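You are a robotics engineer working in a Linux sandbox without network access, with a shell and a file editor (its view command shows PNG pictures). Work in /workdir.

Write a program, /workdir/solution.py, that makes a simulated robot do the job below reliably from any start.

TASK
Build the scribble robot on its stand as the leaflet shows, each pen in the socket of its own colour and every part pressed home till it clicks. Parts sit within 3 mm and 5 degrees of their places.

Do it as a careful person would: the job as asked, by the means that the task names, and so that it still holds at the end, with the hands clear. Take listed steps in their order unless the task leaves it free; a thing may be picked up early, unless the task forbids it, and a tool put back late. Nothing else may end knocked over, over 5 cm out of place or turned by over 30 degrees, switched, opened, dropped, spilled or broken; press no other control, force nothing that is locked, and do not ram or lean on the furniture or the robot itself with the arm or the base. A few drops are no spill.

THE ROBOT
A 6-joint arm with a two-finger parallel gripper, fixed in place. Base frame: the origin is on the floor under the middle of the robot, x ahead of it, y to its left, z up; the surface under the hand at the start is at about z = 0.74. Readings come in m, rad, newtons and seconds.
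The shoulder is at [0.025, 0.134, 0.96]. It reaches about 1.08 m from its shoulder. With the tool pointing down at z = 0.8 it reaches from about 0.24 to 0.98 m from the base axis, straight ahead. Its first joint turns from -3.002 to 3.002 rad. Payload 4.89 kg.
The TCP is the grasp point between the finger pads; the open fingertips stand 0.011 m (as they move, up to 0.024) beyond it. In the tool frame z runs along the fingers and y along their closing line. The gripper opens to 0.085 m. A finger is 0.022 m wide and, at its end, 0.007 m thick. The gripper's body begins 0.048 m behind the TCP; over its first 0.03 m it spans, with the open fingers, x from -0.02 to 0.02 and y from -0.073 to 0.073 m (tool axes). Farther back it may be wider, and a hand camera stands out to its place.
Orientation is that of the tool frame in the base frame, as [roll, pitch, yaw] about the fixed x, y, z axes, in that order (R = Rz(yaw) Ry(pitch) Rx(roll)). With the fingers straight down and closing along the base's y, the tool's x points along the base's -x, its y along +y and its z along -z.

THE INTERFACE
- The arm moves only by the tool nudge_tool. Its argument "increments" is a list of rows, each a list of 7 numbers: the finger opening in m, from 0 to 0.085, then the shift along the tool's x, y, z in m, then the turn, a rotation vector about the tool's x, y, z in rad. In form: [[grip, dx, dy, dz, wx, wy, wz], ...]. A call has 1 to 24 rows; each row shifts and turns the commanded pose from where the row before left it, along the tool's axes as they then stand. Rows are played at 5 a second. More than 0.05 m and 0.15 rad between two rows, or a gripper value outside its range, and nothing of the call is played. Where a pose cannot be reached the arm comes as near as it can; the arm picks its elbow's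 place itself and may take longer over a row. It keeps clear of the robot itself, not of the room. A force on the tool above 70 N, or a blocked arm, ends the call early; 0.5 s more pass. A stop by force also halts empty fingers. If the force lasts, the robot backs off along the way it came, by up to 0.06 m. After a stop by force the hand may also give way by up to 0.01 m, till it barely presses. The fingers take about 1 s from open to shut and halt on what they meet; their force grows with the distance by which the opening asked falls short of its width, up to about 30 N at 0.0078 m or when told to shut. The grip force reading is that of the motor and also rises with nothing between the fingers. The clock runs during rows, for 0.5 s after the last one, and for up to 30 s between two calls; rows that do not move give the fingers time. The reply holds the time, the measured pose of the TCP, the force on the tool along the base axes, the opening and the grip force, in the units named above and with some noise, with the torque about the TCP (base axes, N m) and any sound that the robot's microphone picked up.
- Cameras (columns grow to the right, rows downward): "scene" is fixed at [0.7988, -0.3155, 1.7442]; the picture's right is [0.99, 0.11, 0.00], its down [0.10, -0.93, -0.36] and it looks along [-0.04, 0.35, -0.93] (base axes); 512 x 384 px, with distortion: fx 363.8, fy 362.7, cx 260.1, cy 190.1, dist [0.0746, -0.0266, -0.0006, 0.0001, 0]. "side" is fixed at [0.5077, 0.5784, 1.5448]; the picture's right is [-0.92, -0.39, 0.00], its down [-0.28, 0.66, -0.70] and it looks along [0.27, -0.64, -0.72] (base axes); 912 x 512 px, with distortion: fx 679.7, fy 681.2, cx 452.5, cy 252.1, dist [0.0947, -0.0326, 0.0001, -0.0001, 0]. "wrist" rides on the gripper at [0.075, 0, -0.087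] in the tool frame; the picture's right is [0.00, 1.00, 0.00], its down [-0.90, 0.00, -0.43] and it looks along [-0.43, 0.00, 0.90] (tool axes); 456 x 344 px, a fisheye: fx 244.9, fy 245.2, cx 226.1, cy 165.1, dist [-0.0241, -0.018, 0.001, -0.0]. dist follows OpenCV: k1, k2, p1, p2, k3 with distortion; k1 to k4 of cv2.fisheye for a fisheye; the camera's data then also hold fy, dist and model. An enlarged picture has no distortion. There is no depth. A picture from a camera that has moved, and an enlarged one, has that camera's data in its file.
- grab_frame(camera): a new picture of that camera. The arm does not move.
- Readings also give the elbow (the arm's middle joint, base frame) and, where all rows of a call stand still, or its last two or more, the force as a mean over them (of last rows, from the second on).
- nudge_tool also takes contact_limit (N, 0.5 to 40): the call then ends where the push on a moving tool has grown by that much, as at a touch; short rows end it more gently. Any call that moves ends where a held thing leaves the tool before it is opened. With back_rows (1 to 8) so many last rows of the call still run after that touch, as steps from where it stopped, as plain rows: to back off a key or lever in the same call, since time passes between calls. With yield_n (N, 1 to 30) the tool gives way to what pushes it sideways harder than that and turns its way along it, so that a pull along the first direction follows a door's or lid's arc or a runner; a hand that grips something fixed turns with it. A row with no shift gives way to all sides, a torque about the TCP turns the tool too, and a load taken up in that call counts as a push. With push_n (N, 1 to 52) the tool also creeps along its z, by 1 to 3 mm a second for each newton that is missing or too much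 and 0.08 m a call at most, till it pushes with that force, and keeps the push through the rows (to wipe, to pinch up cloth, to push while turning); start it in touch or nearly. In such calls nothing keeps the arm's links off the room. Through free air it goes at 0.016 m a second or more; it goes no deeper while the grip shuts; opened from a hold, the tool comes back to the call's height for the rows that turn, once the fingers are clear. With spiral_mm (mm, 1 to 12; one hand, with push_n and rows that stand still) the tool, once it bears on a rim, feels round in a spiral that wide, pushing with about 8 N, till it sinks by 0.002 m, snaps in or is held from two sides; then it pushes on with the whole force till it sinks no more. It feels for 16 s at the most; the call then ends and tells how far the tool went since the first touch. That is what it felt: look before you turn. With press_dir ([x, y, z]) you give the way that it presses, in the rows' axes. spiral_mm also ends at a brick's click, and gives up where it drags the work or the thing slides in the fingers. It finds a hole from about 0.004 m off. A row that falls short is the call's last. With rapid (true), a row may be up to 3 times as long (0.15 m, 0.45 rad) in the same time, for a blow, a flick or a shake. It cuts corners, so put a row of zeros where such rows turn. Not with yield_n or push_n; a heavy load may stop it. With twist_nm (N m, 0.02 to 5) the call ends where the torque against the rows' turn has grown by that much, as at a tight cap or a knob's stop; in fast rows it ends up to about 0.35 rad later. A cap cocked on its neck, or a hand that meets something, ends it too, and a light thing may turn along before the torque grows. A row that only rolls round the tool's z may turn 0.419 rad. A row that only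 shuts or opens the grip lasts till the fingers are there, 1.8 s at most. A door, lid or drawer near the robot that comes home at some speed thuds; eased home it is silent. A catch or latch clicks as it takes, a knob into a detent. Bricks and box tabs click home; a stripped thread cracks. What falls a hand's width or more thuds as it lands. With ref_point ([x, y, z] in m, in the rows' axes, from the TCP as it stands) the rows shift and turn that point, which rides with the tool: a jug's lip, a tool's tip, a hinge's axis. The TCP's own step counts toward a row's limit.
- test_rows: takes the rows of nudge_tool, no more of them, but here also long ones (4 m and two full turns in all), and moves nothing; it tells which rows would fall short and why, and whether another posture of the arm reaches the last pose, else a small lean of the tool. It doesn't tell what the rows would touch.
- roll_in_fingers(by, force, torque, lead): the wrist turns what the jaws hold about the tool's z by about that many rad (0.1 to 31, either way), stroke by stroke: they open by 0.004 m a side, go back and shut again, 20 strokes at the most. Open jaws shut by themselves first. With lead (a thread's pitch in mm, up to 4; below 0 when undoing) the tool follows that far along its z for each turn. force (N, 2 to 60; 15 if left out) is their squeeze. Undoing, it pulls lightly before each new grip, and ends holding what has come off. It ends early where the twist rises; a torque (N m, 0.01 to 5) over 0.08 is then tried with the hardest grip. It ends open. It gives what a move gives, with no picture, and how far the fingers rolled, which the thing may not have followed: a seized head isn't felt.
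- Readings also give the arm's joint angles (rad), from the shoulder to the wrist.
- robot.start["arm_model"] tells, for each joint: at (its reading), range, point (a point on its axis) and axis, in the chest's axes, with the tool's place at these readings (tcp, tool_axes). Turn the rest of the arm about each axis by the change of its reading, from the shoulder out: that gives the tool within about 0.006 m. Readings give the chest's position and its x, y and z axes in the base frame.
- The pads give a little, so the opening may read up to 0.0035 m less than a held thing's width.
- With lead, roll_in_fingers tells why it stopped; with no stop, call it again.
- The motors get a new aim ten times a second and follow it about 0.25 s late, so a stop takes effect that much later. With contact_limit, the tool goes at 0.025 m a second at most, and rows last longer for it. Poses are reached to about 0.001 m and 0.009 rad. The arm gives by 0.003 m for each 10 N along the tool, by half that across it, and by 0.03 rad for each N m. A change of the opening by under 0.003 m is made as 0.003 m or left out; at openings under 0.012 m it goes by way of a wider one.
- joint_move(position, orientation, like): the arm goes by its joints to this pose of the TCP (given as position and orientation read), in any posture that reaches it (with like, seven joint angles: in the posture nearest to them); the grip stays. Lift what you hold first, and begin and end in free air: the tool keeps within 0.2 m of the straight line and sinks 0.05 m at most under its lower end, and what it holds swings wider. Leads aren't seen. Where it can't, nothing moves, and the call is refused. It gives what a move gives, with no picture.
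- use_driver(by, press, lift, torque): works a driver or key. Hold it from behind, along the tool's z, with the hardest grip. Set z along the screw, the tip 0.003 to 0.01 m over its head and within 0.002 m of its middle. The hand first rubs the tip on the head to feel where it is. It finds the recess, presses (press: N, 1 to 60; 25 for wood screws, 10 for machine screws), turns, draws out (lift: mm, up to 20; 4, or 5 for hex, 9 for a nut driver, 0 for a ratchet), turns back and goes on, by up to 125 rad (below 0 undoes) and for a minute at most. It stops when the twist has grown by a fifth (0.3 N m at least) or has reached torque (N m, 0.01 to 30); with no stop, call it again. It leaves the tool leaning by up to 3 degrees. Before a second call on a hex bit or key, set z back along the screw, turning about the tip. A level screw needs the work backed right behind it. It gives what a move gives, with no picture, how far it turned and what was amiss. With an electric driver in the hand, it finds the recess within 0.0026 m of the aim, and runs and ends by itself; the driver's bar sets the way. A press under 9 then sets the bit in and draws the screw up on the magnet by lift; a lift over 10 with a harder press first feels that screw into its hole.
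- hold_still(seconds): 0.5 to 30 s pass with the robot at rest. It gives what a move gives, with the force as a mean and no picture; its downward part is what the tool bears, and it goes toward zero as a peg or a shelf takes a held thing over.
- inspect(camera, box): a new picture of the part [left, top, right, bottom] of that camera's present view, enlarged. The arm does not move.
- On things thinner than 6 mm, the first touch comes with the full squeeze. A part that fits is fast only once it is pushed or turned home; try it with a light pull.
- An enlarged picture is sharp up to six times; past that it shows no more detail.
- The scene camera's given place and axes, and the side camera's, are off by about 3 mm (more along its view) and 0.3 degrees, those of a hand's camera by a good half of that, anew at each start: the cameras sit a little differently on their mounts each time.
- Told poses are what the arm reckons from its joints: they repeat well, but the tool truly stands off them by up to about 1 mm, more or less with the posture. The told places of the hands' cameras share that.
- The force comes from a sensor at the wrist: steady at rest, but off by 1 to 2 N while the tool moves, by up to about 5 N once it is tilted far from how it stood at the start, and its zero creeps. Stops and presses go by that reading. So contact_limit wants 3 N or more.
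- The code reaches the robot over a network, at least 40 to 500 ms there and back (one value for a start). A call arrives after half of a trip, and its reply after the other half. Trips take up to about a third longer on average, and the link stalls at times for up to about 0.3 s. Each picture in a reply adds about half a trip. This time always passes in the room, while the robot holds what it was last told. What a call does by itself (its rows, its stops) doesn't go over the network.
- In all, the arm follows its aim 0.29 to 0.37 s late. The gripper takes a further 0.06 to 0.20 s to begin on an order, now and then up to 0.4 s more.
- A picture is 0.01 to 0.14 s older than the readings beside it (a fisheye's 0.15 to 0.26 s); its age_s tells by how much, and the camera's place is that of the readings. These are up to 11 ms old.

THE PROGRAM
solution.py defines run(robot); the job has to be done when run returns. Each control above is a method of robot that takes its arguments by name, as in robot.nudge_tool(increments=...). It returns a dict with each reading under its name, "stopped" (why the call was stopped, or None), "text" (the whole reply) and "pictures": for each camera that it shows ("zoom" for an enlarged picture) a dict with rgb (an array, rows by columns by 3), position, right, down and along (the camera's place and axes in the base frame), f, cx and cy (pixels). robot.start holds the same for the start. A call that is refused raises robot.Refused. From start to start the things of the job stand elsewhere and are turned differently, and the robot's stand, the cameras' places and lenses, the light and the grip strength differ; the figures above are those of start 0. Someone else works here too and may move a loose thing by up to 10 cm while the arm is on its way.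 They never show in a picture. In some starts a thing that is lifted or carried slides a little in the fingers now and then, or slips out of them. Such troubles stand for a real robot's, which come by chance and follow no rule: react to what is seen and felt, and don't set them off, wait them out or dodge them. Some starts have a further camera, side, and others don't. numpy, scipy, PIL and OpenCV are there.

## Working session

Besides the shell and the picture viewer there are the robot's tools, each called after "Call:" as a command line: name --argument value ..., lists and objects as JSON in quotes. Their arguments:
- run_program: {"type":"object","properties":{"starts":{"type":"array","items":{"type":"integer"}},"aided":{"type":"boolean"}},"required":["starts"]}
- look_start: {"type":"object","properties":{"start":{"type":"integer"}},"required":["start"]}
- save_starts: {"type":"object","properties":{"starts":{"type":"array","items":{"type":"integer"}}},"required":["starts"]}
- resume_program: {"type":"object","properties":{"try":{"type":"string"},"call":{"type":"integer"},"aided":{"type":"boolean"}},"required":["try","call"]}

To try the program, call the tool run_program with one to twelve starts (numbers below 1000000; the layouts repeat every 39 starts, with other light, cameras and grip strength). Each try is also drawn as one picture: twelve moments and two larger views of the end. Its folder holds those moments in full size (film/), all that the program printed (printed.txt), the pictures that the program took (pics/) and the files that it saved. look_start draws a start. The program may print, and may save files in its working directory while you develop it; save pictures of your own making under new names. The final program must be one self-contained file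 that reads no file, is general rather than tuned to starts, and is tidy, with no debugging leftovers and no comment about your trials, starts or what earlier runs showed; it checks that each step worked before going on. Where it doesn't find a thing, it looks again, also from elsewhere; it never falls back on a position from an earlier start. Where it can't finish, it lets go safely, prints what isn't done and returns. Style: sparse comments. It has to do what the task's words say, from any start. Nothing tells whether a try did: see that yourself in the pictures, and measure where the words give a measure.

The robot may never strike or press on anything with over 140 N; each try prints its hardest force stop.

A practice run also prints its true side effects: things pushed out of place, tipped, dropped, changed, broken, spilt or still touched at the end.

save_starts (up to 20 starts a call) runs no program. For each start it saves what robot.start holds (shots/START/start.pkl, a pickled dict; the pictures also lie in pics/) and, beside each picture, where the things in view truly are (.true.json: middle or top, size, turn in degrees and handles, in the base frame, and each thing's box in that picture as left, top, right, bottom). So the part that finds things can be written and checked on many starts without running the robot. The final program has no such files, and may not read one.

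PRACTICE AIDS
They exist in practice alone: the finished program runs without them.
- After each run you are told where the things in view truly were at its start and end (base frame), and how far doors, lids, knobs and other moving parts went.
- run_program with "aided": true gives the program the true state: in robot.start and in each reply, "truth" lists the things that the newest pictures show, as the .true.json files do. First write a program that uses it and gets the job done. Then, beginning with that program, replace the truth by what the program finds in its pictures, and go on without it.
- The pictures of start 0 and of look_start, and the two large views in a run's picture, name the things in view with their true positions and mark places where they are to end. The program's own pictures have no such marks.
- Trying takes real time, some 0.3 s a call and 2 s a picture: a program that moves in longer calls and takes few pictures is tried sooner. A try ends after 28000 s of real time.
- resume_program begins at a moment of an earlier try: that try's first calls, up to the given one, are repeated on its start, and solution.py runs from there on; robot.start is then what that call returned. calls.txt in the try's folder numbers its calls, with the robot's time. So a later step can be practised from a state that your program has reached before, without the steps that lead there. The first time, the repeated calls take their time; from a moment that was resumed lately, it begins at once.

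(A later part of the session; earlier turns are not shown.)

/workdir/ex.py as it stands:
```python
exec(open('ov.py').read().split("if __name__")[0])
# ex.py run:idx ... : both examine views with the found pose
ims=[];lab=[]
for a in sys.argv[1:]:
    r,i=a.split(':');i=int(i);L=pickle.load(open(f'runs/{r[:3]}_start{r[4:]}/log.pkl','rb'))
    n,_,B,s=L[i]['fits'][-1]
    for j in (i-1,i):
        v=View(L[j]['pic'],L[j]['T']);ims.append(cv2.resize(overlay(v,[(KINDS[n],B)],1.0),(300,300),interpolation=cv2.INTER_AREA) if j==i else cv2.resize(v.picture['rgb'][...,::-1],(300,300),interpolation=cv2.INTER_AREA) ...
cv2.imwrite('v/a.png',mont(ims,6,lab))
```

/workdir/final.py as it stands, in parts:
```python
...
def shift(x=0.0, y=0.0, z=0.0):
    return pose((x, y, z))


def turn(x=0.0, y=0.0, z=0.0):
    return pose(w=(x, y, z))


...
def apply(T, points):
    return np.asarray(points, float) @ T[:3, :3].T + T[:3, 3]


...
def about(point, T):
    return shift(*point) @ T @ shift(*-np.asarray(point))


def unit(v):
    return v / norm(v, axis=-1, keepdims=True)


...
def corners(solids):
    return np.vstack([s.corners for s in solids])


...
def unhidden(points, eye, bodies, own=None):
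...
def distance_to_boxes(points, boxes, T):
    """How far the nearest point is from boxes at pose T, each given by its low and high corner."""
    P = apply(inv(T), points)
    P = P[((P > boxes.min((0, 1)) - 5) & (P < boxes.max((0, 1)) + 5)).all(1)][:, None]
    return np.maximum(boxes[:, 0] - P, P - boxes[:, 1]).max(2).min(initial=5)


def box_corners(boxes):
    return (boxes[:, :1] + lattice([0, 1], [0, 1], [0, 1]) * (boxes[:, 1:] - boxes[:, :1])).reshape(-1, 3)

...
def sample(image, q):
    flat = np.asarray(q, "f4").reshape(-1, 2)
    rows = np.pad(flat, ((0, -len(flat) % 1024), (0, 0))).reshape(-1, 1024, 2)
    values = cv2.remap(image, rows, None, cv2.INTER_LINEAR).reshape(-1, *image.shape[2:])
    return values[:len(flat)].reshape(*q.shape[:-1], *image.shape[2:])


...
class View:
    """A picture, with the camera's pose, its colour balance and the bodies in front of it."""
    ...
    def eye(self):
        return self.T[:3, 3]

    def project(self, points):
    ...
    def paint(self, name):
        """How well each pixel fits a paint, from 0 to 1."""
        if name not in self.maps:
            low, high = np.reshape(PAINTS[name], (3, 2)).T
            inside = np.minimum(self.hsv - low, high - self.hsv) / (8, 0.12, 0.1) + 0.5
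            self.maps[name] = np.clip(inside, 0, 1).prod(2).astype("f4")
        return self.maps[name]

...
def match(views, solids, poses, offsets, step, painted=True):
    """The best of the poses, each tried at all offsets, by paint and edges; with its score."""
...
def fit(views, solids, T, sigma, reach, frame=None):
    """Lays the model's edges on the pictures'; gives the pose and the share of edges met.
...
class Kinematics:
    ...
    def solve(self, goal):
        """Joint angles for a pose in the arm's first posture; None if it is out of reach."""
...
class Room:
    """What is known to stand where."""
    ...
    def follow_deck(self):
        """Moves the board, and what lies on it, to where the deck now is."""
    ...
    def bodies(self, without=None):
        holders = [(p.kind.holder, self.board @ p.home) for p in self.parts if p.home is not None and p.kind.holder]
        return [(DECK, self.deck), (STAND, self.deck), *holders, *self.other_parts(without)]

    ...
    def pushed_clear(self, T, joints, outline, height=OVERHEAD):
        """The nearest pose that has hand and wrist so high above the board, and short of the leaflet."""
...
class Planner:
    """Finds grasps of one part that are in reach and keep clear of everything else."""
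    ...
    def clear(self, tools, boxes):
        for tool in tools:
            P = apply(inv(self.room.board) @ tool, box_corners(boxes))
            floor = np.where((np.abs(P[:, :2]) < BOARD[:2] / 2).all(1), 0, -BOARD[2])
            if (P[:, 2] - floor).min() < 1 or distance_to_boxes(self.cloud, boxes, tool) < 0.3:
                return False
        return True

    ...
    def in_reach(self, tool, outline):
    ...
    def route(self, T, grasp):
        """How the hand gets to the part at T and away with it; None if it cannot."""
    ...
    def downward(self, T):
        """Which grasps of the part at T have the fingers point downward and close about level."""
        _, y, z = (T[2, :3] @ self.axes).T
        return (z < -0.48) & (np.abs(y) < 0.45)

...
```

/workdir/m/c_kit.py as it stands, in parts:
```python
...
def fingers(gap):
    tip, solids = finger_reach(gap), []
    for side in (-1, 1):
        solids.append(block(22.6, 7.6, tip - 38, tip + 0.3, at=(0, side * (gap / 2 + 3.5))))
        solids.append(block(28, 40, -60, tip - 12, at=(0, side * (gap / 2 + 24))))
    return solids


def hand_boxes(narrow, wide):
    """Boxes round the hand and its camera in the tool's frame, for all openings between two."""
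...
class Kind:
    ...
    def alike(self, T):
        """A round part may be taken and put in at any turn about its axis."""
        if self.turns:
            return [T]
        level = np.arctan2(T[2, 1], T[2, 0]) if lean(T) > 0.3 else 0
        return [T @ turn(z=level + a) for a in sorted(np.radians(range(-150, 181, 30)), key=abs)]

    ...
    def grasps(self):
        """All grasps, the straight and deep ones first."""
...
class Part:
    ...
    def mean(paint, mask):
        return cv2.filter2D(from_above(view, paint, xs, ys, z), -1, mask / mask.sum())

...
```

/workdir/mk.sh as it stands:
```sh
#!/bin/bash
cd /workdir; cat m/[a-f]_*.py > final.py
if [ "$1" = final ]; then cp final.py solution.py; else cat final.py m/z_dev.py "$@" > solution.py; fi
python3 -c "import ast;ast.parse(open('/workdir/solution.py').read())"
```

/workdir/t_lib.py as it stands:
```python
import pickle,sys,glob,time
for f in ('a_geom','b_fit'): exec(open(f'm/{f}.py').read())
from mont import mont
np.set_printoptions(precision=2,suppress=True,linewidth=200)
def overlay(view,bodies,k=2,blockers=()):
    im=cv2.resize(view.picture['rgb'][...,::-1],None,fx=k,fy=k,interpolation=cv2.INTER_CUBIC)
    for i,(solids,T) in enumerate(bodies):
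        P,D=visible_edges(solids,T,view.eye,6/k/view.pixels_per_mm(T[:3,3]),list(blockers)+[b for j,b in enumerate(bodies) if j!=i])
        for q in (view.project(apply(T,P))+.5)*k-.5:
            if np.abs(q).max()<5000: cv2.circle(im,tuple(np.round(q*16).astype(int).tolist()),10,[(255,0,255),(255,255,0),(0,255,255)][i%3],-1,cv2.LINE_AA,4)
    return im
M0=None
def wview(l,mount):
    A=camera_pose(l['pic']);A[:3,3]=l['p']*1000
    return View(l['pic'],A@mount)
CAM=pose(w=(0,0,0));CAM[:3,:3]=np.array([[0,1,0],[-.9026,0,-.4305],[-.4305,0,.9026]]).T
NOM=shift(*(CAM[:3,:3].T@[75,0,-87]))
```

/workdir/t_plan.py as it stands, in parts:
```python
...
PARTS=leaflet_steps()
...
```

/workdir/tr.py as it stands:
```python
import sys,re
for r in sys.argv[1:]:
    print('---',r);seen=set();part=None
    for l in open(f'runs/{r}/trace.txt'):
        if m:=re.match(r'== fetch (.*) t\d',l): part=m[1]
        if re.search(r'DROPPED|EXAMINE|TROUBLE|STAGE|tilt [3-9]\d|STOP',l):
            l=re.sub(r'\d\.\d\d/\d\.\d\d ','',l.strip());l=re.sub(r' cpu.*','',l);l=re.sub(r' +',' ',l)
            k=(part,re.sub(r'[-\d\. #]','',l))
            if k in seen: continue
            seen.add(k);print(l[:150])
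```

View /workdir/start0/pics/000_side.png

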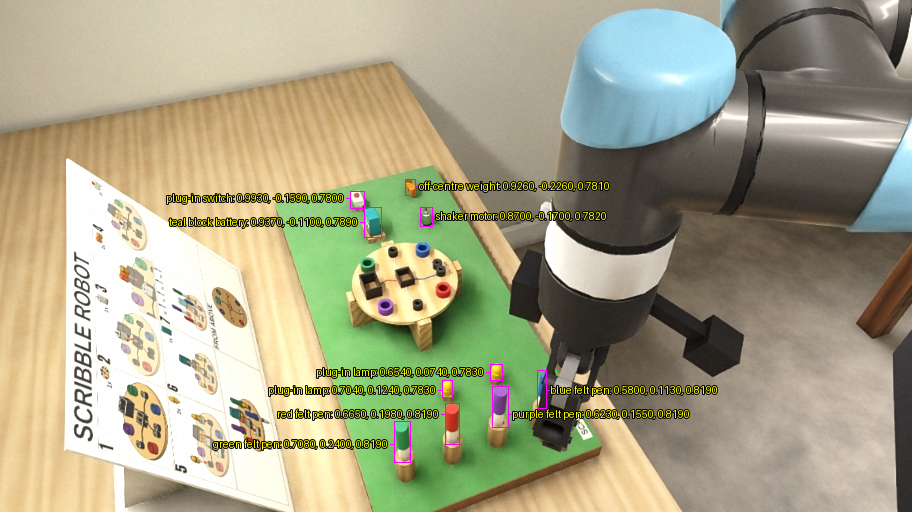

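```bash
cd /workdir; python3 tr.py 021_start2 021_start4 021_start5 021_start7 021_start25 021_start26 021_start29 021_start32 | cut -c1-135
```

```text
--- 021_start2
DROPPED motor at row 0 of 11
!! TROUBLE in insert it slipped out of the fingers
#16 EXAMINE [ 190. -160. -1.] score 0.78 [ 190.51 -160.93 -0.17] axis [0. 0. 1.]
DROPPED weight at row 9 of 14
!! TROUBLE in insert it slipped out of the fingers
#32 EXAMINE [ 55. -15. 65.] score 0.78 [ 51.47 -11.74 63.06] axis [-0.06 0.03 -1. ]
!! TROUBLE in fetch the hand cannot get at it
DROPPED first lamp at row 3 of 12
!! TROUBLE in insert it slipped out of the fingers
#67 EXAMINE [-130. 25. 5.] score 0.80 [-127.11 24.97 7.22] axis [-0.96 -0.26 -0. ]
plan STAGE [-87.38 -67.31 6.97] [ 35.3 -84.9 35.3] w 14 28 tips [-3.9 -0. 17.8] tilt 10/10 back 45 out [0. 0. 0.]
plan direct w 14 28 tips [ 4.1 -0. 13.8] tilt 55/35 back 45 out [0. 0. 0.]
DROPPED battery at row 3 of 10
!! TROUBLE in insert it slipped out of the fingers
#99 EXAMINE [120. 10. -1.] score 0.64 [117.62 13.75 8.86] axis [ 0.6 -0.8 0. ]
plan direct w 26.5 33.5 tips [ 0. 2.1 31.6] tilt 45/45 back 45 out [0. 0. 0.]
!! TROUBLE in insert it did not click
!! TROUBLE in fetch it is not where it was seen
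!! TROUBLE in fetch the hand cannot get at it
DROPPED purple pen at row 2 of 12
!! TROUBLE in insert it slipped out of the fingers
#142 EXAMINE [-145. 65. 17.] score 0.89 [-145.52 76.08 8.84] axis [0.48 0.87 0.04]
plan STAGE [-138.29 -41.92 7.96] [100.9 -41.6 100.9] w 16 30 tips [-2.7 -0. 83.8] tilt 18/20 back 45 out [0. 0. 0.]
plan direct w 16 30 tips [ 3.7 -0. 82.4] tilt 58/30 back 45 out [0. 0. 0.]
!! TROUBLE in insert it is not in its place
!! TROUBLE in insert the deck is not where it was seen
!! TROUBLE in locate_deck the deck was not found
!! TROUBLE in fetch it is not where it was seen
!! TROUBLE in locate_deck the deck was not found
#309 EXAMINE [-200. -45. 11.] score 0.28 [-187.91 -63.13 -8.1 ] axis [-0.83 0.54 0.11]
DROPPED green pen at row 0 of 24
!! TROUBLE in insert it slipped out of the fingers
!! TROUBLE in insert the deck is not where it was seen
!! TROUBLE in fetch it is not where it was seen
!! TROUBLE in locate_deck the deck was not found
#493 EXAMINE [-170. -120. 59.] score 0.48 [-177.4 -121.62 64.69] axis [-0.03 -0.37 0.93]
!! TROUBLE in fetch it is not where it was seen
!! TROUBLE in locate_deck the deck was not found
#781 EXAMINE [-250. 0. 95.] score 0.69 [-249.79 -1.61 89.99] axis [-0.03 0.03 1. ]
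!! TROUBLE in fetch the fingers met something
DROPPED red pen at row 1 of 24
!! TROUBLE in insert it slipped out of the fingers
!! TROUBLE in fetch the hand cannot get at it
--- 021_start4
DROPPED motor at row 4 of 11
!! TROUBLE in insert it slipped out of the fingers
#16 EXAMINE [ 80. -35. 23.] score 0.82 [ 79.47 -36. 24.57] axis [ 0. -0. 1.]
DROPPED switch at row 7 of 14
!! TROUBLE in insert it slipped out of the fingers
#40 EXAMINE [90. -5. 5.] score 0.73 [88.22 -6.54 7.84] axis [-0.47 0.88 -0.02]
!! TROUBLE in fetch the hand cannot get at it
DROPPED battery at row 5 of 10
!! TROUBLE in insert it slipped out of the fingers
#83 EXAMINE [135. 50. 41.] score 0.46 [130.6 57.29 21.01] axis [-0.81 -0.45 0.37]
!! TROUBLE in fetch the hand cannot get at it
DROPPED purple pen at row 5 of 12
!! TROUBLE in insert it slipped out of the fingers
#112 EXAMINE [-230. 155. -7.] score 0.79 [-223.29 140.69 8.98] axis [0.08 0.99 0.07]
!! TROUBLE in fetch the hand cannot get at it
DROPPED green pen at row 10 of 16
!! TROUBLE in insert it slipped out of the fingers
#141 EXAMINE [ 40. 110. 5.] score 0.87 [ 44.31 107.22 9.4 ] axis [-0.98 -0.19 0.05]
!! TROUBLE in fetch the hand cannot get at it
DROPPED blue pen at row 8 of 16
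!! TROUBLE in insert it slipped out of the fingers
#168 EXAMINE [-150. -25. 11.] score 0.74 [-154.74 -17.87 2.34] axis [-0.2 0.98 -0.07]
plan STAGE [-138.25 -41.89 7.96] [100.9 -41.7 100.9] w 16 30 tips [-1. 0. 94.1] tilt 1/5 back 45 out [0. 0. 0.]
plan direct w 16 30 tips [ 3.7 -0. 82.4] tilt 58/30 back 45 out [0. 0. 0.]
DROPPED red pen at row 3 of 12
!! TROUBLE in insert it slipped out of the fingers
#190 EXAMINE [-145. -90. 5.] score 0.90 [-142.02 -94.94 10.44] axis [ 0.21 -0.98 0.06]
plan direct w 16 30 tips [ 0.6 -0. 83. ] tilt 57/30 back 45 out [0. 0. 0.]
--- 021_start5
DROPPED motor at row 5 of 11
!! TROUBLE in insert it slipped out of the fingers
#16 EXAMINE [ 85. -30. 17.] score 0.49 [ 82.38 -30.92 15.34] axis [-0.22 -0.27 0.94]
!! TROUBLE in fetch it is not where it was seen
!! TROUBLE in search it was not found
!! TROUBLE in fetch it was not found
!! TROUBLE in fetch the hand cannot get at it
--- 021_start7
DROPPED switch at row 0 of 14
!! TROUBLE in insert it slipped out of the fingers
#32 EXAMINE [230. 35. 17.] score 0.72 [234.24 38.42 8.26] axis [ 0.01 0.99 -0.17]
!! TROUBLE in fetch the hand cannot get at it
DROPPED first lamp at row 3 of 12
!! TROUBLE in insert it slipped out of the fingers
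#59 EXAMINE [-165. -45. 11.] score 0.80 [-164.75 -60.26 18.7 ] axis [ 0. -0. 1.]
!! TROUBLE in fetch the hand cannot get at it
!! TROUBLE in fetch the hand cannot get at it
t564 [164.7 -50.49 44.44] [ 0.6 -0.2 -0.4] F [0.2, 0.2, 0.0] gap 0.0 !STOP stopped in row 5: the held thing left the tool; the commande
!! TROUBLE in insert it slipped out of the fingers
#106 EXAMINE [175. 40. 17.] score 0.71 [175.92 41.05 15.78] axis [-0.36 -0.91 0.23]
plan direct w 26.5 40.5 tips [-0. -4.2 33.8] tilt 32/45 back 45 out [0. 0. 0.]
DROPPED battery at row 8 of 24
!! TROUBLE in fetch the hand cannot get at it
DROPPED purple pen at row 2 of 12
!! TROUBLE in insert it slipped out of the fingers
#139 EXAMINE [-130. 70. 11.] score 0.78 [-125.95 72.6 12.87] axis [0.83 0.55 0.11]
DROPPED red pen at row 7 of 12
!! TROUBLE in insert it slipped out of the fingers
#171 EXAMINE [-65. -10. 83.] score 0.70 [-69.96 -9.79 75.49] axis [0.4 0.13 0.91]
--- 021_start25
#25 EXAMINE [-0. 10. 94.] score 0.70 [-0.3 10.41 94.43] axis [-0. 0. 1.]
DROPPED switch at row 1 of 14
!! TROUBLE in insert it slipped out of the fingers
#34 EXAMINE [200. 25. 17.] score 0.67 [200.64 28.48 7.73] axis [ 0.18 0.98 -0.02]
plan STAGE [-88.85 -68.88 8. ] [ -41.8 -100.8 100.8] w 26 40 tips [-0. 3. 25.] tilt 1/0 back 45 out [0. 0. 0.]
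plan direct w 26 40 tips [ 0. 2.7 13.4] tilt 41/50 back 45 out [0. 0. 0.]
DROPPED first lamp at row 6 of 12
!! TROUBLE in insert it slipped out of the fingers
#60 EXAMINE [75. 0. 41.] score 0.06 [ 67.14 -12.98 49.1 ] axis [ 0.95 -0.28 -0.11]
!! TROUBLE in fetch the hand cannot get at it
t520 [164.66 -49.98 62.62] [-0.4 0.3 -0.3] F [0.2, 0.6, -0.9] gap 0.0 !STOP stopped in row 5: the held thing left the tool; the command
!! TROUBLE in insert it slipped out of the fingers
#114 EXAMINE [165. 5. 11.] score 0.79 [165.09 -3.82 19.79] axis [0.01 0.91 0.42]
!! TROUBLE in insert it did not click
!! TROUBLE in fetch it is not where it was seen
#180 EXAMINE [-245. -45. 89.] score 0.80 [-246.76 -46.4 90.86] axis [ 0.02 -0.03 1. ]
DROPPED purple pen at row 17 of 24
!! TROUBLE in insert it slipped out of the fingers
plan direct w 16 30 tips [ 0.6 -0. 83. ] tilt 57/29 back 45 out [0. 0. 0.]
!! TROUBLE in fetch it is not where it was seen
#202 EXAMINE [-185. 200. 35.] score 0.35 [-184.41 191.34 31.2 ] axis [-0.26 -0.95 0.18]
DROPPED green pen at row 10 of 17
!! TROUBLE in insert it slipped out of the fingers
!! TROUBLE in fetch the hand cannot get at it
!! TROUBLE in fetch it is not where it was seen
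#247 EXAMINE [-230. -140. 77.] score 0.75 [-226.05 -141.74 90.41] axis [ 0.02 -0.02 1. ]
!! TROUBLE in insert it is not in its place
!! TROUBLE in insert it did not click
!! TROUBLE in locate_deck the deck was not found
!! TROUBLE in insert the deck is not where it was seen
!! TROUBLE in fetch it is not where it was seen
!! TROUBLE in locate_deck the deck was not found
#418 EXAMINE [-230. 170. 23.] score 0.39 [-233.73 176.1 9.47] axis [-0.17 -0.25 0.95]
DROPPED red pen at row 6 of 12
!! TROUBLE in insert it slipped out of the fingers
plan direct w 16 30 tips [-3. -0. 82.8] tilt 58/29 back 45 out [0. 0. 0.]
!! TROUBLE in fetch the fingers did not close on it
!! TROUBLE in fetch the fingers met something
plan STAGE [ -54.09 -108.43 7.96] [-24.9 -87.5 -24.9] w 12 26 tips [ 2.1 -0. 23.6] tilt 53/45 back 45 out [0. 0. 0.]
--- 021_start26
DROPPED motor at row 6 of 11
!! TROUBLE in insert it slipped out of the fingers
#16 EXAMINE [ 40. -10. 83.] score 0.78 [ 39.46 -12.45 83.94] axis [-0. 0. 1.]
DROPPED weight at row 0 of 14
!! TROUBLE in insert it slipped out of the fingers
#32 EXAMINE [260. -95. 5.] score 0.76 [257.16 -98.39 6.24] axis [ 0.56 -0.83 -0. ]
plan STAGE [-104.61 -61.59 6.47] [ 89.4 -11.7 -11.7] w 30.4 44.4 tips [ 9.2 -0.8 10.3] tilt 20/20 back 45 out [0. 0. 0.]
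plan direct w 30.4 44.4 tips [ 9.2 4.1 12.3] tilt 55/35 back 45 out [0. 0. 0.]
DROPPED second lamp at row 3 of 8
!! TROUBLE in insert it slipped out of the fingers
#70 EXAMINE [-105. -15. 5.] score 0.61 [-97.74 -10.26 7.96] axis [-0.92 -0.36 -0.13]
plan STAGE [-87.36 -67.33 6.97] [ 35.2 -84.9 35.2] w 14 28 tips [-3.1 -0. 14.6] tilt 22/15 back 45 out [0. 0. 0.]
plan direct w 14 28 tips [ 3.2 -0. 12.6] tilt 55/35 back 45 out [0. 0. 0.]
DROPPED battery at row 2 of 10
!! TROUBLE in insert it slipped out of the fingers
#92 EXAMINE [120. 20. 41.] score 0.74 [119.77 21.28 32.67] axis [-0.01 -0. 1. ]
DROPPED purple pen at row 6 of 12
!! TROUBLE in insert it slipped out of the fingers
#108 EXAMINE [-55. 90. 17.] score 0.73 [-51.16 101.67 1.89] axis [ 0.55 0.83 -0.1 ]
!! TROUBLE in fetch the hand cannot get at it
DROPPED green pen at row 7 of 16
!! TROUBLE in insert it slipped out of the fingers
#135 EXAMINE [-135. 210. -19.] score 0.80 [-133.77 206. -16.19] axis [0.83 0.56 0.03]
!! TROUBLE in fetch the hand cannot get at it
DROPPED red pen at row 7 of 12
!! TROUBLE in insert it slipped out of the fingers
#170 EXAMINE [-100. -155. 11.] score 0.89 [-100.88 -157.4 9.48] axis [ 0.66 -0.75 0.04]
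plan direct w 16 30 tips [ 3.7 -0. 82.4] tilt 58/30 back 45 out [0. 0. 0.]
--- 021_start29
DROPPED motor at row 6 of 11
!! TROUBLE in insert it slipped out of the fingers
#16 EXAMINE [ 40. -10. 83.] score 0.80 [ 39.93 -10.96 84.1 ] axis [ 0. -0. 1.]
DROPPED battery at row 2 of 10
!! TROUBLE in insert it slipped out of the fingers
#66 EXAMINE [90. 65. 23.] score 0.74 [89.35 65.67 13.59] axis [ 0.63 -0.77 -0. ]
!! TROUBLE in fetch the hand cannot get at it
DROPPED purple pen at row 7 of 12
!! TROUBLE in insert it slipped out of the fingers
#93 EXAMINE [-70. 30. 77.] score 0.87 [-68.15 29.83 83.88] axis [ 0.45 -0.1 0.89]
DROPPED green pen at row 5 of 16
!! TROUBLE in insert it slipped out of the fingers
#109 EXAMINE [-80. 100. 11.] score 0.55 [-96.31 89.27 1.96] axis [-0.82 -0.56 -0.13]
!! TROUBLE in fetch the hand cannot get at it
DROPPED blue pen at row 2 of 16
!! TROUBLE in insert it slipped out of the fingers
#136 EXAMINE [-110. -95. 5.] score 0.91 [-97.83 -98.45 10.18] axis [ 0.96 -0.27 0.04]
plan STAGE [-138.19 -41.82 7.96] [100.8 -41.8 100.8] w 16 30 tips [-6. -0. 87.5] tilt 3/5 back 45 out [0. 0. 0.]
plan direct w 16 30 tips [ 3.7 -0. 82.4] tilt 58/30 back 45 out [0. 0. 0.]
--- 021_start32
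DROPPED motor at row 0 of 11
!! TROUBLE in insert it slipped out of the fingers
#16 EXAMINE [150. -75. 17.] score 0.74 [147.72 -74.18 24.52] axis [-0. 0. 1.]
DROPPED switch at row 0 of 14
!! TROUBLE in insert it slipped out of the fingers
#40 EXAMINE [235. -5. 11.] score 0.75 [234.22 -8.66 8.07] axis [ 0.07 -1. 0. ]
plan direct w 26 40 tips [ 0. 3.7 13.4] tilt 60/30 back 45 out [0. 0. 0.]
DROPPED first lamp at row 7 of 12
!! TROUBLE in insert it slipped out of the fingers
#56 EXAMINE [ 50. -10. 65.] score 0.68 [ 51.77 -11.63 67.12] axis [-0.99 0.14 0.01]
!! TROUBLE in fetch the hand cannot get at it
DROPPED second lamp at row 0 of 8
!! TROUBLE in insert it slipped out of the fingers
#83 EXAMINE [-170. -35. 5.] score 0.79 [-166.88 -37.93 7.46] axis [-0.84 0.54 -0. ]
plan STAGE [-87.34 -67.34 6.97] [ 35.2 -84.9 35.2] w 14 28 tips [-1. 0. 24.6] tilt 5/5 back 45 out [0. 0. 0.]
plan direct w 14 28 tips [ 4.1 -0. 13.8] tilt 55/35 back 45 out [0. 0. 0.]
DROPPED battery at row 0 of 10
!! TROUBLE in insert it slipped out of the fingers
#105 EXAMINE [190. 5. 29.] score 0.63 [192.68 3.74 21.04] axis [-0.8 0.53 0.28]
plan direct w 17.5 31.5 tips [-3.4 -0. 27.1] tilt 39/35 back 45 out [0. 0. 0.]
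!! TROUBLE in insert it did not click
DROPPED purple pen at row 0 of 12
!! TROUBLE in insert it slipped out of the fingers
#171 EXAMINE [-250. -25. 71.] score 0.90 [-247.98 -23.99 94.18] axis [-0.06 0.01 1. ]
DROPPED green pen at row 3 of 16
!! TROUBLE in insert it slipped out of the fingers
#187 EXAMINE [-85. 55. 5.] score 0.84 [-66.74 47.05 7.22] axis [ 0.93 -0.37 0.01]
plan STAGE [-138.18 -41.81 7.96] [100.8 -41.8 100.8] w 12 26 tips [-4. -0. 51.7] tilt 4/5 back 45 out [-6.63 18.87 3. ]
!! TROUBLE in fetch the fingers met something
plan direct w 16 30 tips [ 4.1 -0. 83.3] tilt 53/35 back 45 out [0. 0. 0.]
DROPPED red pen at row 0 of 12
!! TROUBLE in insert it slipped out of the fingers
#224 EXAMINE [-120. 65. 5.] score 0.91 [-117.79 64.67 7.92] axis [0.89 0.46 0.03]
plan STAGE [-138.18 -41.81 7.96] [100.8 -41.8 100.8] w 16 23 tips [-6. -0. 87.5] tilt 3/5 back 45 out [0. 0. 0.]
plan direct w 16 30 tips [ 3.7 -0. 82.4] tilt 58/30 back 45 out [0. 0. 0.]
```

```bash
cd /workdir; cat ov.py mont.py; python3 tr.py 020_start* 2>/dev/null | head -0; for r in runs/020_start*; do grep -H -E "slipped|EXAMINE" $r/trace.txt | sed -E 's/[0-9]\.[0-9][0-9]\/[0-9]\.[0-9][0-9] //g' | cut -c1-170; done
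```

```text
exec(open('t_lib.py').read());exec(open('m/c_kit.py').read())
KINDS={'deck':DECK,'motor':MOTOR.solids,'weight':WEIGHT.solids,'switch':SWITCH.solids,'first lamp':LAMP.solids,'second lamp':LAMP.solids,'battery':BATTERY.solids,**{c+' pen':pen(c).solids for c in PEN_SOCKETS}}
if __name__=='__main__':
    L=pickle.load(open(f'runs/{sys.argv[1]}/log.pkl','rb'));cols=int(sys.argv[2]);k=float(sys.argv[3]);idx=list(map(int,sys.argv[4:]))
    ims=[]
    for i in idx:
        l=L[i];v=View(l['pic'],l['T'])
        b=[(KINDS[n],B) for n,T,B,s in l['fits'][-1:]]
        ims.append(overlay(v,b+[(fingers(l['gap']),l['tool'])],k))
    cv2.imwrite('v/a.png',mont(ims,cols,idx))
import sys,cv2,numpy as np
def mont(ims,cols,labels=None):
    h=max(i.shape[0] for i in ims);w=max(i.shape[1] for i in ims)
    rows=(len(ims)+cols-1)//cols
    o=np.zeros((rows*h,cols*w,3),np.uint8)
    for k,i in enumerate(ims):
        y,x=k//cols*h,k%cols*w
        o[y:y+i.shape[0],x:x+i.shape[1]]=i
        if labels: cv2.putText(o,str(labels[k]),(x+4,y+16),0,0.55,(0,0,255),2)
    return o
if __name__=='__main__':
    out,cols,sc=sys.argv[1],int(sys.argv[2]),float(sys.argv[3])
    fs=sys.argv[4:]
    ims=[cv2.resize(cv2.imread(f),None,fx=sc,fy=sc,interpolation=cv2.INTER_AREA if sc<1 else cv2.INTER_CUBIC) for f in fs]
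    cv2.imwrite(out,mont(ims,cols,[f.replace('pics/','').replace('shots/','')[-22:-4] for f in fs]))
runs/020_start14/trace.txt:!! TROUBLE in insert it slipped out of the fingers
runs/020_start14/trace.txt:  #16 EXAMINE [160. -80.  23.] score 0.79 [159.95 -78.49  25.05] axis [-0. -0.  1.] cpu 5.4
runs/020_start28/trace.txt:!! TROUBLE in fetch it slipped out of the fingers
runs/020_start28/trace.txt:  #80 EXAMINE [-245.  -85.   89.] score 0.89 [-243.92  -83.7    94.33] axis [0.   0.02 1.  ] cpu 4.0
runs/020_start28/trace.txt:!! TROUBLE in insert it slipped out of the fingers
runs/020_start28/trace.txt:  #96 EXAMINE [-130. -105.    5.] score 0.92 [-126.66 -108.56    9.48] axis [ 0.43 -0.9   0.04] cpu 4.1
runs/020_start8/trace.txt:!! TROUBLE in insert it slipped out of the fingers
runs/020_start8/trace.txt:  #72 EXAMINE [-100.   75.    5.] score 0.85 [-99.91  73.36   8.27] axis [ 0.99 -0.14  0.04] cpu 7.3
runs/020_start8/trace.txt:!! TROUBLE in lay_down it slipped out of the fingers
runs/020_start8/trace.txt:  #80 EXAMINE [-110.   75.    5.] score 0.86 [-107.31   73.      8.81] axis [ 0.98 -0.19  0.03] cpu 6.7
runs/020_start8/trace.txt:  #85 EXAMINE [ -72. -107.    7.] score 0.84 [ -72.67 -106.71    7.77] axis [ 0.7  -0.71  0.02] cpu 6.4
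```

```bash
cd /workdir; python3 ex.py 021_5:16 021_7:59 021_25:60 021_4:83 021_32:105 021_7:32 021_4:40 021_29:66 021_2:32 021_32:56 021_7:106 021_25:114
```

```text
(no output)
```

View /workdir/v/a.png

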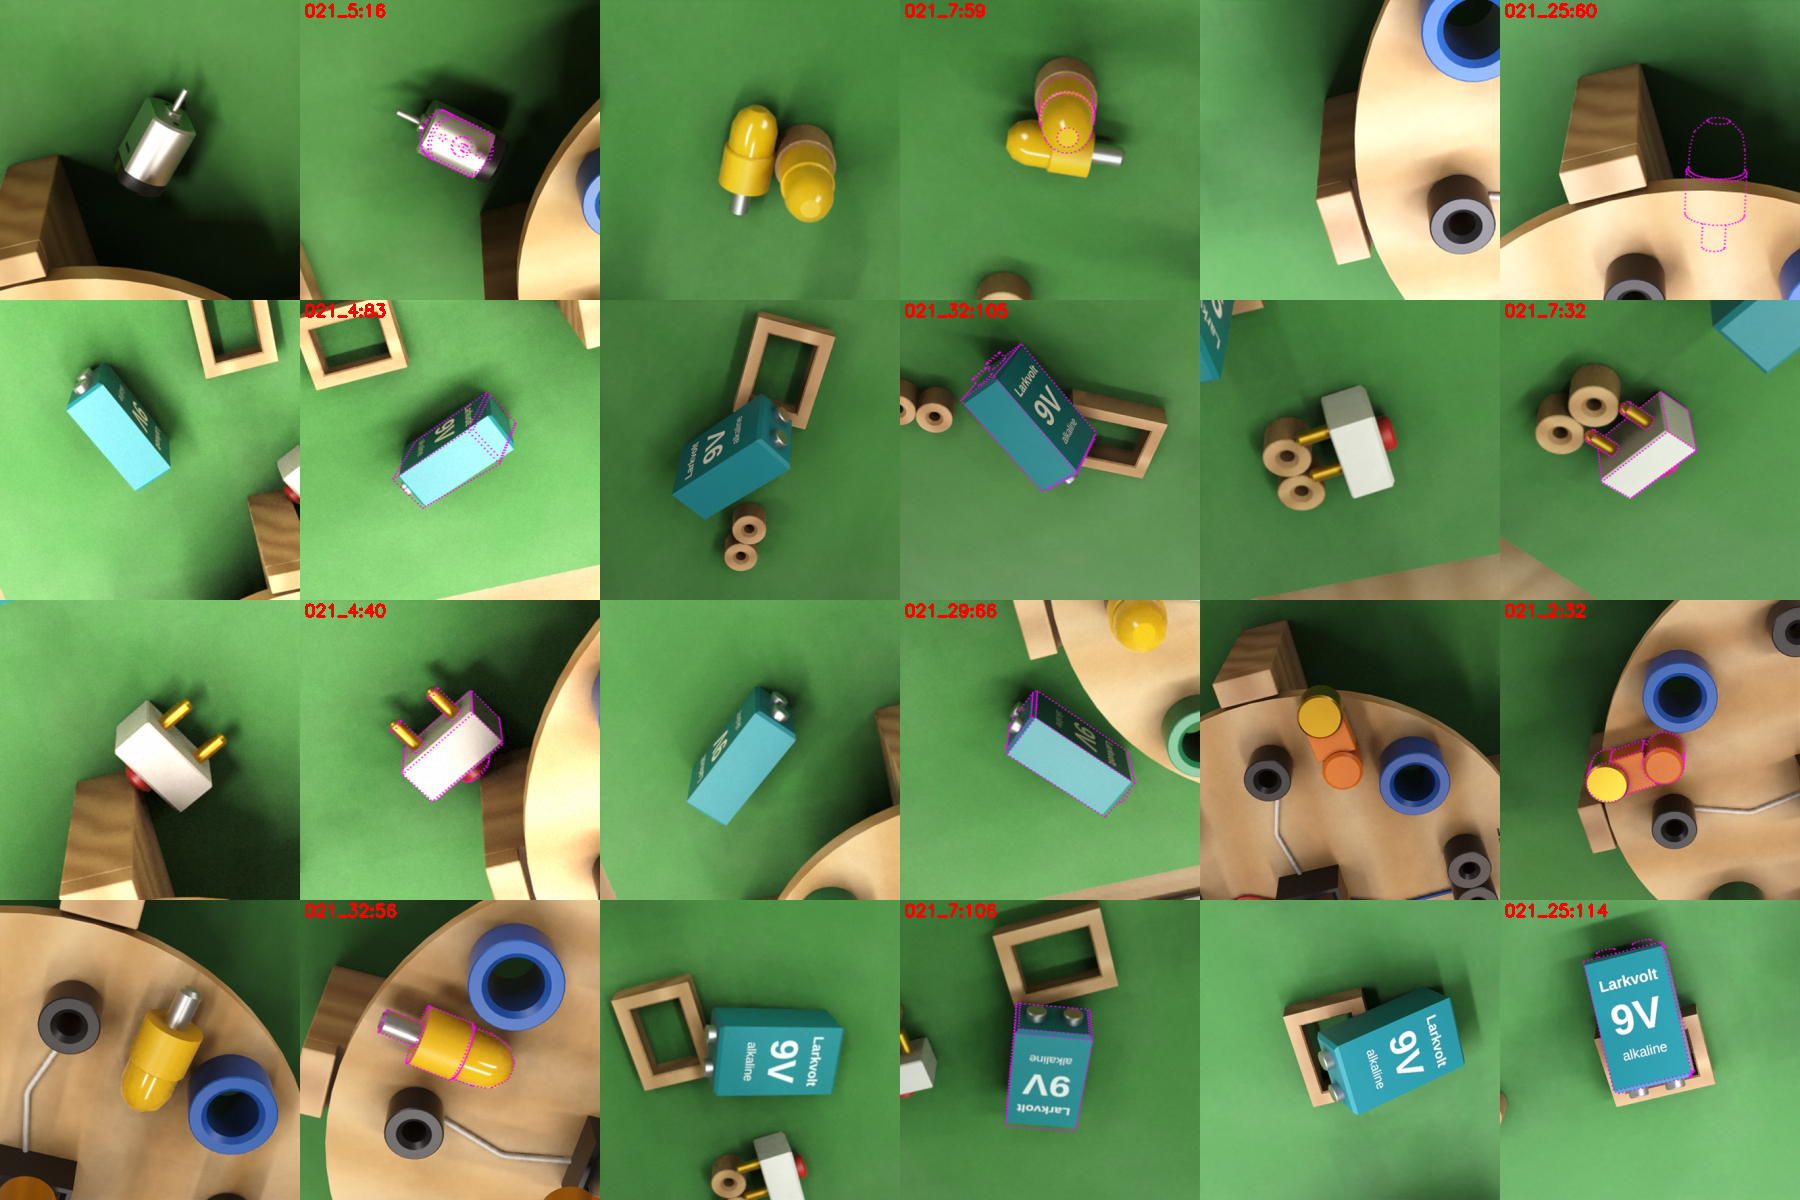

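```bash
cd /workdir; ./mk.sh; cat > t_why.py <<'E'
import collections
exec(open('t_plan.py').read().split("if __name__")[0])
def room_of(a):
    r,i=a.split(':');n=int(r[4:]);L=pickle.load(open(f'runs/{r[:3]}_start{n}/log.pkl','rb'));l=L[int(i)]
    room=Room(Kinematics(pickle.load(open(f'shots/{n%39}/start.pkl','rb'))));room.deck=l['deck'];room.follow_deck();room.board=l['board']
    for p,q,(nm,T,home,seat,fitted) in zip(room.parts,PARTS,l['parts']): p.kind=q.kind;p.T,p.home,p.seat,p.fitted=T,home,seat,fitted
    p=next(p for p in room.parts if p.name==l['part']);p.T=l['fits'][-1][2] if l['fits'] else None
    return room,p,L,int(i)
if __name__=='__main__':
  for a in sys.argv[1:]:
    room,p,_,_=room_of(a);pl=Planner(room,p);C=collections.Counter();t=time.time()
    for T in p.kind.alike(p.T)[:1]:
        for i in np.flatnonzero(pl.downward(T)):
            g=p.kind.grasps[i];tool,boxes=T@g.tool,hand_boxes(g.width,g.opening)
            outline=np.vstack([box_corners(boxes),apply(inv(g.tool),corners(p.kind.solids))])
            if distance_to_boxes(pl.own,hand_boxes(g.width,g.width),g.tool)<=-.4: C['pinch']+=1
            elif distance_to_boxes(pl.cloud,boxes,tool)<.3: C['things']+=1
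            elif not pl.clear([tool],boxes): C['floor']+=1
            elif (j:=room.kinematics.solve(tool)) is None: C['ik']+=1
            elif not np.allclose(room.pushed_clear(tool,j,outline,-99),tool): C['leaflet']+=1
            elif not pl.in_reach(tool,outline): C['wrist']+=1
            elif not pl.route(T,g): C['way']+=1
            else: C['ok']+=1
    print(a,p.name,dict(C),'%.1f'%(time.time()-t))
E
python3 t_why.py 021_2:32 021_4:40 021_4:112 021_4:141 021_7:32 021_26:108 021_26:135 021_29:66 021_29:109 021_32:56
python3 - <<'E'
import json,glob,numpy as np
for n in range(0,39,3):
    th={}
    for f in glob.glob(f'/workdir/shots/{n}/pics/*.true.json'):
        for t in json.load(open(f))['things']: th[t['name']]=t
    if n==0: print(list(th))
    print(n,[(k,t['centre'],t.get('size'),t.get('yaw')) for k,t in th.items() if 'leaf' in k or 'board' in k or 'deck' in k])
E
```

```text
021_2:32 weight {'things': 2316, 'pinch': 164, 'ik': 12, 'wrist': 4, 'way': 4, 'ok': 92} 11.3
021_4:40 switch {'things': 873, 'floor': 22, 'ok': 5} 3.7
021_4:112 purple pen {'floor': 64, 'things': 1400, 'leaflet': 228, 'pinch': 108} 5.1
021_4:141 green pen {'things': 1117, 'pinch': 82, 'floor': 281, 'leaflet': 243, 'ik': 5} 4.9
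021_7:32 switch {'things': 484, 'floor': 226, 'ik': 190} 3.5
021_26:108 purple pen {'things': 1708, 'pinch': 88, 'floor': 4} 5.5
021_26:135 green pen {'floor': 322, 'ik': 51, 'pinch': 82, 'leaflet': 426, 'things': 847} 3.5
021_29:66 battery {'things': 1800} 3.8
021_29:109 green pen {'things': 1627, 'pinch': 74, 'floor': 25, 'ik': 2} 4.2
021_32:56 first lamp {'things': 450} 1.3
['red felt pen', 'blue felt pen', 'green felt pen', 'purple felt pen', 'shaker motor', 'off-centre weight', 'teal block battery', 'plug-in switch', 'plug-in lamp']
0 []
3 [('round deck', [0.785, -0.028, 0.829], [0.15, 0.15, 0.03], -45.0), ('scribble robot board', [0.778, -0.035, 0.782], [0.6, 0.29, 0.084], -45.0)]
6 []
9 [('round deck', [0.75, 0.078, 0.829], [0.15, 0.15, 0.03], -45.0)]
12 []
15 [('round deck', [0.82, 0.007, 0.829], [0.15, 0.15, 0.03], -45.0)]
18 []
21 []
24 [('round deck', [0.679, 0.007, 0.829], [0.15, 0.15, 0.03], -45.0), ('scribble robot board', [0.672, 0.0, 0.782], [0.6, 0.29, 0.084], -45.0)]
27 [('scribble robot leaflet', [0.899, 0.254, 0.873], [0.42, 0.193, 0.265], -48.0)]
30 []
33 []
36 [('round deck', [0.679, -0.064, 0.829], [0.15, 0.15, 0.03], -45.0), ('scribble robot board', [0.672, -0.071, 0.782], [0.6, 0.29, 0.084], -45.0), ('scribble robot leaflet', [0.828, 0.216, 0.873], [0.42, 0.193, 0.265], -54.0)]
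```

```bash
cd /workdir; grep -l "held thing left" runs/*/trace.txt; for f in $(grep -l "held thing left" runs/02*/trace.txt); do echo $f; grep -B4 "held thing left" $f | grep -v "#" | cut -c1-170; done; sed -n 1,3p runs/020_start8/calls.txt | cut -c1-300; grep -c SLID runs/020*/trace.txt | tr '\n' ' '
```

```text
runs/018_start28/trace.txt
runs/018_start8/trace.txt
runs/020_start14/trace.txt
runs/020_start28/trace.txt
runs/020_start8/trace.txt
runs/021_start25/trace.txt
runs/021_start7/trace.txt
runs/020_start14/trace.txt
    t46 5  F [0.0, 0.2, 0.2] gap 29.2 
    t51 12 [160.05 -89.12 -50.45] [-0.5  0.1 -0.6] F [0.6, 0.0, -0.6] gap 14.8 
== insert motor t51 call 24
    t53 [160.3  -88.78  63.75] [-0.5  0.1 -0.6] F [0.0, 0.2, -0.4] gap 0.0 heard: thud !STOP stopped in row 6: the held thing left the tool; the commanded pose is 
runs/020_start28/trace.txt
  plan direct w 16 30 tips [ 0. -0. 82.] tilt 0/0 back 45 out [0. 0. 0.] cpu 0.1
    t387 5  F [-0.3, -0.1, 0.4] gap 30.4 
    t393 12 [-285.39  -56.21   31.22] [-0.2  0.2  0.4] F [0.4, -0.2, -0.8] gap 0.0 !STOP stopped in row 4: the held thing left the tool; the commanded pose is 
--
    t471 5  F [-0.5, -0.1, 0.3] gap 30.4 
    t477 12 [-203.2    63.87   49.19] [0.2 0.3 0.5] F [-0.5, 0.1, -0.4] gap 16.1 
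== insert red pen t477 call 259
    t481 [-43.92  13.94 120.89] [ 0.2  0.2 -0. ] F [0.1, 0.0, -0.2] gap 0.0 heard: thud !STOP stopped in row 8: the held thing left the tool; the commanded pose is 
runs/020_start8/trace.txt
    t324 5  F [0.0, -0.3, 0.7] gap 30.5 
    t330 12 [-287.94   38.97   48.92] [0.3 0.3 0.8] F [0.0, -0.1, -0.3] gap 15.9 
== insert green pen t330 call 192
    t334 [-188.5    25.67  121.43] [0.2 0.5 0.4] F [0.3, 0.7, 0.3] gap 0.0 heard: thud !STOP stopped in row 5: the held thing left the tool; the commanded pose is 
--
    t374 5  F [-0.3, 0.1, 0.5] gap 30.0 
    t378 12 [-234.68   30.74   11.15] [121.2  -7.5 125.7] F [-0.4, -0.1, -0.3] gap 15.7 
== lay_down green pen t378 call 212
    t380 [-234.34   30.25  124.95] [121.2  -7.5 125.7] F [0.0, 0.2, -0.3] gap 0.0 !STOP stopped in row 6: the held thing left the tool; the commanded pose is 
runs/021_start25/trace.txt
    t514 5  F [0.5, 0.7, -0.5] gap 31.6 
    t518 12 [164.87 -50.51 -42.08] [-0.4  0.3 -0.3] F [0.6, 0.3, -1.5] gap 17.2 
== insert battery t518 call 272
    t520 [164.66 -49.98  62.62] [-0.4  0.3 -0.3] F [0.2, 0.6, -0.9] gap 0.0 !STOP stopped in row 5: the held thing left the tool; the commanded pose is 
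--
    t556 5  F [0.9, 0.1, 0.0] gap 40.8 
    t560 12 [164.63 -93.44 -24.71] [-64.7   0.5  -0.3] F [0.9, -0.5, -0.9] gap 26.4 
== insert battery t560 call 292
    t562 [164.62 -93.44  53.59] [-64.7   0.4  -0.3] F [0.5, -0.5, 0.0] gap 0.0 !STOP stopped in row 5: the held thing left the tool; the commanded pose is 
runs/021_start7/trace.txt
    t558 5  F [0.3, -0.1, 1.0] gap 31.9 
    t563 12 [164.69 -50.69 -41.37] [ 0.6 -0.2 -0.4] F [0.4, 0.2, -0.4] gap 17.0 
== insert battery t563 call 200
    t564 [164.7  -50.49  44.44] [ 0.6 -0.2 -0.4] F [0.2, 0.2, 0.0] gap 0.0 !STOP stopped in row 5: the held thing left the tool; the commanded pose is 
1 0.2 s grab_frame
2 6.7 s nudge_tool
3 7.0 s grab_frame
runs/020_start1/trace.txt:1 runs/020_start14/trace.txt:0 runs/020_start18/trace.txt:0 runs/020_start19/trace.txt:0 runs/020_start20/trace.txt:1 runs/020_start21/trace.txt:0 runs/020_start22/trace.txt:0 runs/020_start23/trace.txt:1 runs/020_start28/trace.txt:0 runs/020_start36/trace.txt:0 runs/020_start8/trace.txt:3 runs/020_start9/trace.txt:0 
```

```bash
cd /workdir; cat > t_bat.py <<'E'
exec(open('t_why.py').read().split("if __name__=='__main__':\n  for a")[0])
def views_of(room,p,L,i,n=2):
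    out=[]
    for l in L[i-n+1:i+1]:
        near=[(s,T) for s,T in room.bodies(p) if norm(T[:2,3]-np.reshape(l['around'],(-1,3)).mean(0)[:2])<170]
        out.append(View(l['pic'],l['T'],l['balance'],[(fingers(l['gap']),l['tool'])]+near))
    return out
if __name__=='__main__':
  for a in '021_29:66 021_32:105 021_25:114 021_7:106 021_2:99 021_4:83'.split():
    room,p,L,i=room_of(a);V=views_of(room,p,L,i);S=p.kind.solids;m=S[0].middle;o=[]
    for F in (np.eye(4),about(m,turn(x=np.pi))):
        T,sh=fit(V,S,p.T@F,(2,2,2,.06,.06,.06),.8,shift(*apply(p.T,m)))
        w=[]
        for v in V:
            for s in S[1:]:
                P,N=s.skin;k=((unit(apply(inv(T),v.eye)-P)*N).sum(1)>.35);P=apply(T,P[k]);P=P[unhidden(P,v.eye,[(S,T),*v.blockers],s)]
                if len(P): w.append(sample(v.paint('white'),v.project(P)))
        o.append('share %.2f edges %.2f white %.2f n %d'%(sh,match(V,S,[T],np.zeros((1,3)),.5)[1],np.hstack(w).mean(),len(np.hstack(w))))
    print(a,*o,sep=' | ')
E
python3 t_bat.py
```

```text
021_29:66 | share 0.78 edges 0.71 white 0.00 n 13 | share 0.27 edges 0.42 white 0.00 n 121
021_32:105 | share 0.64 edges 0.64 white 0.00 n 64 | share 0.32 edges 0.36 white 0.00 n 156
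021_25:114 | share 0.84 edges 0.74 white 0.00 n 58 | share 0.30 edges 0.42 white 0.00 n 126Traceback (most recent call last):
  File "/workdir/t_bat.py", line 18, in <module>
    o.append('share %.2f edges %.2f white %.2f n %d'%(sh,match(V,S,[T],np.zeros((1,3)),.5)[1],np.hstack(w).mean(),len(np.hstack(w))))
                                                                                              ~~~~~~~~~^^^
    return _nx.concatenate(arrs, 1, dtype=dtype, casting=casting)
           ~~~~~~~~~~~~~~~^^^^^^^^^^^^^^^^^^^^^^^^^^^^^^^^^^^^^^^
ValueError: need at least one array to concatenate
```

```bash
cd /workdir; grep -A12 -E "== insert (battery|purple)" runs/020_start18/trace.txt | grep -v "#" | cut -c1-150; echo; grep -A22 "== insert purple" runs/021_start2/trace.txt | grep -v "#" | sed -n 8,26p | cut -c1-150; python3 t_plan.py 0 3 5 8 11 15 17 20 27 30 33 35 38
```

```text
== insert battery t216 call 146
    t220 [ 0.72 -0.34 63.67] [0.2 0.1 0. ] F [0.2, -0.1, -0.9] gap 17.2 
    t223 [ 0.87 -0.28 26.51] [0.2 0.2 0.2] F [0.1, -0.4, -0.3] gap 17.2 
    t225 [ 0.93 -0.07 22.85] [0.3 0.2 0.2] F [0.0, 0.3, -0.8] gap 17.2 
    t226 [-0.2   0.63 23.65] [0.3 0.2 0.2] F [0.3, 0.6, -0.9] gap 17.2 
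    t227 [-0.13  0.56 23.65] [0.3 0.2 0.2] F [0.0, 0.3, -0.6] gap 17.2 
    t229 4 [-0.07 -0.48 12.05] [0.3 0.2 0.2] F [-0.5, -0.5, -1.9] gap 17.2 touch
    t231 13 [-0.15 -0.11  3.45] [0.3 0.2 0.2] F [0.2, 0.0, -0.5] gap 17.2 touch
    t233 19 [-0.08 -0.02 -0.55] [0.3 0.2 0.2] F [0.6, 0.4, 0.4] gap 17.2 heard: snap touch
--
== insert purple pen t249 call 171
    t254 [  0.95  -1.06 120.6 ] [-0.1 -0.1  0.1] F [-0.3, -0.1, -0.7] gap 16.0 
    t257 [ 0.38 -0.35 76.17] [-0.1 -0.1 -0. ] F [0.4, 0.0, -0.4] gap 16.0 
    t260 [ 0.43 -0.8  73.38] [-0.1 -0.1 -0. ] F [-0.1, 0.2, 0.0] gap 16.0 
    t261 [ 0.35  0.26 73.38] [-0.1 -0.1 -0. ] F [0.1, 0.0, 0.1] gap 16.0 
    t265 4 [0.07 1.04 1.49] [0.3 0.1 0. ] F [0.0, 0.1, 0.4] gap 16.0 touch
    t266 13 [0.14 0.97 0.48] [ 0.2 -0.1  0. ] F [0.0, -0.2, -1.2] gap 16.0 heard: snap touch
== fetch green pen t269 call 185

    t761 5  F [0.9, 0.5, 0.2] gap 30.0 
    t768 12 [-148.94  -58.07   81.95] [-87.7 -51.9 -91.4] F [0.6, -0.1, -0.6] gap 15.6 
== lay_down purple pen t768 call 367
    t779 4 [-97.01 -93.1    7.16] [100.9 -42.1 100.3] F [0.5, -0.6, 1.8] gap 15.6 touch
== fetch purple pen t790 call 379
  plan direct w 16 30 tips [ 3.7 -0.  82.4] tilt 58/30 back 45 out [0. 0. 0.] cpu 0.1
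  plan direct w 16 30 tips [ 3.7 -0.  82.4] tilt 58/30 back 45 out [0. 0. 0.] cpu 0.1
    t810 5  F [-0.1, -2.3, 4.2] gap 30.4 
--
== insert purple pen t816 call 389
    t826 [  0.32  -0.83 121.53] [-0.1  0.4 -0.4] F [0.5, -0.2, 1.0] gap 15.6 
    t829 [ 0.19 -1.09 76.67] [ 0.   0.3 -0.4] F [0.6, -1.0, 1.0] gap 15.6 
    t832 [ 0.15  0.47 72.3 ] [ 0.1  0.2 -0.4] F [0.3, -0.6, 1.7] gap 15.6 
    t836 4 [-0.07  0.4   7.7 ] [ 0.1  0.2 -0.4] F [0.9, -0.6, 1.3] gap 15.6 touch
    t837 13 [0.71 0.33 4.33] [-0.  -0.4 -0.5] F [0.1, -0.5, 2.0] gap 15.6 touch
    t839 19 [0.79 0.1  1.89] [-0.1 -0.2 -0.5] F [-0.3, -0.5, 4.3] gap 15.6 touch
    t841 25 [ 1.07 -0.17  1.56] [-0.2 -0.3 -0.5] F [-0.4, -0.4, 5.4] gap 15.6 touch
    t843 31 [0.93 0.51 1.13] [-0.  -0.4 -0.4] F [-8.3, 0.2, 33.9] gap 15.6 
    t844 38 [3.18 0.26 0.33] [-0.2 -1.3 -0.7] F [-14.3, 2.2, 61.3] gap 15.6 heard: snap 
0 0/16 0/12 15/13 0/12 0/12 0/26 0/82 0/82 0/82 0/82 0.64 [824.  12.] 1.4s
3 0/16 0/12 10/13 0/12 0/12 0/26 0/82 0/82 0/82 0/82 0.62 [784. -30.] 0.8s
5 0/16 0/12 5/13 0/12 0/12 0/26 0/82 0/82 0/82 0/82 0.65 [746. -64.] 0.7s
8 0/16 0/12 15/13 0/12 0/12 0/26 0/82 0/82 0/82 0/82 0.62 [782. -92.] 0.9s
11 0/16 0/12 10/13 0/12 0/12 0/26 0/82 0/82 0/82 0/82 0.60 [788. -22.] 0.8s
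15 0/16 0/12 15/13 0/12 0/12 0/26 0/82 0/82 0/82 0/82 0.67 [824.   4.] 1.0s
17 0/16 0/12 15/13 0/12 0/12 0/26 0/82 0/82 0/82 0/82 0.56 [ 786. -104.] 1.0s
20 0/16 0/12 5/13 0/12 0/12 0/26 0/82 0/82 0/82 0/82 0.55 [784.  40.] 0.8s
27 0/16 0/12 10/13 0/12 0/12 0/26 0/82 0/82 0/82 0/82 0.59 [784. -28.] 0.8s
30 0/16 0/12 15/13 0/12 0/12 0/26 0/82 0/82 0/82 0/82 0.54 [ 786. -104.] 1.0s
33 0/16 0/12 0/13 0/12 0/12 0/26 0/82 0/82 0/82 0/82 0.52 [714. -32.] 0.6s
35 0/16 0/12 5/13 0/12 0/12 0/26 0/82 0/82 0/82 0/82 0.67 [754. -68.] 0.7s
38 0/16 0/12 10/13 0/12 0/12 0/26 0/82 0/82 0/82 0/82 0.61 [784. -32.] 0.7s
```

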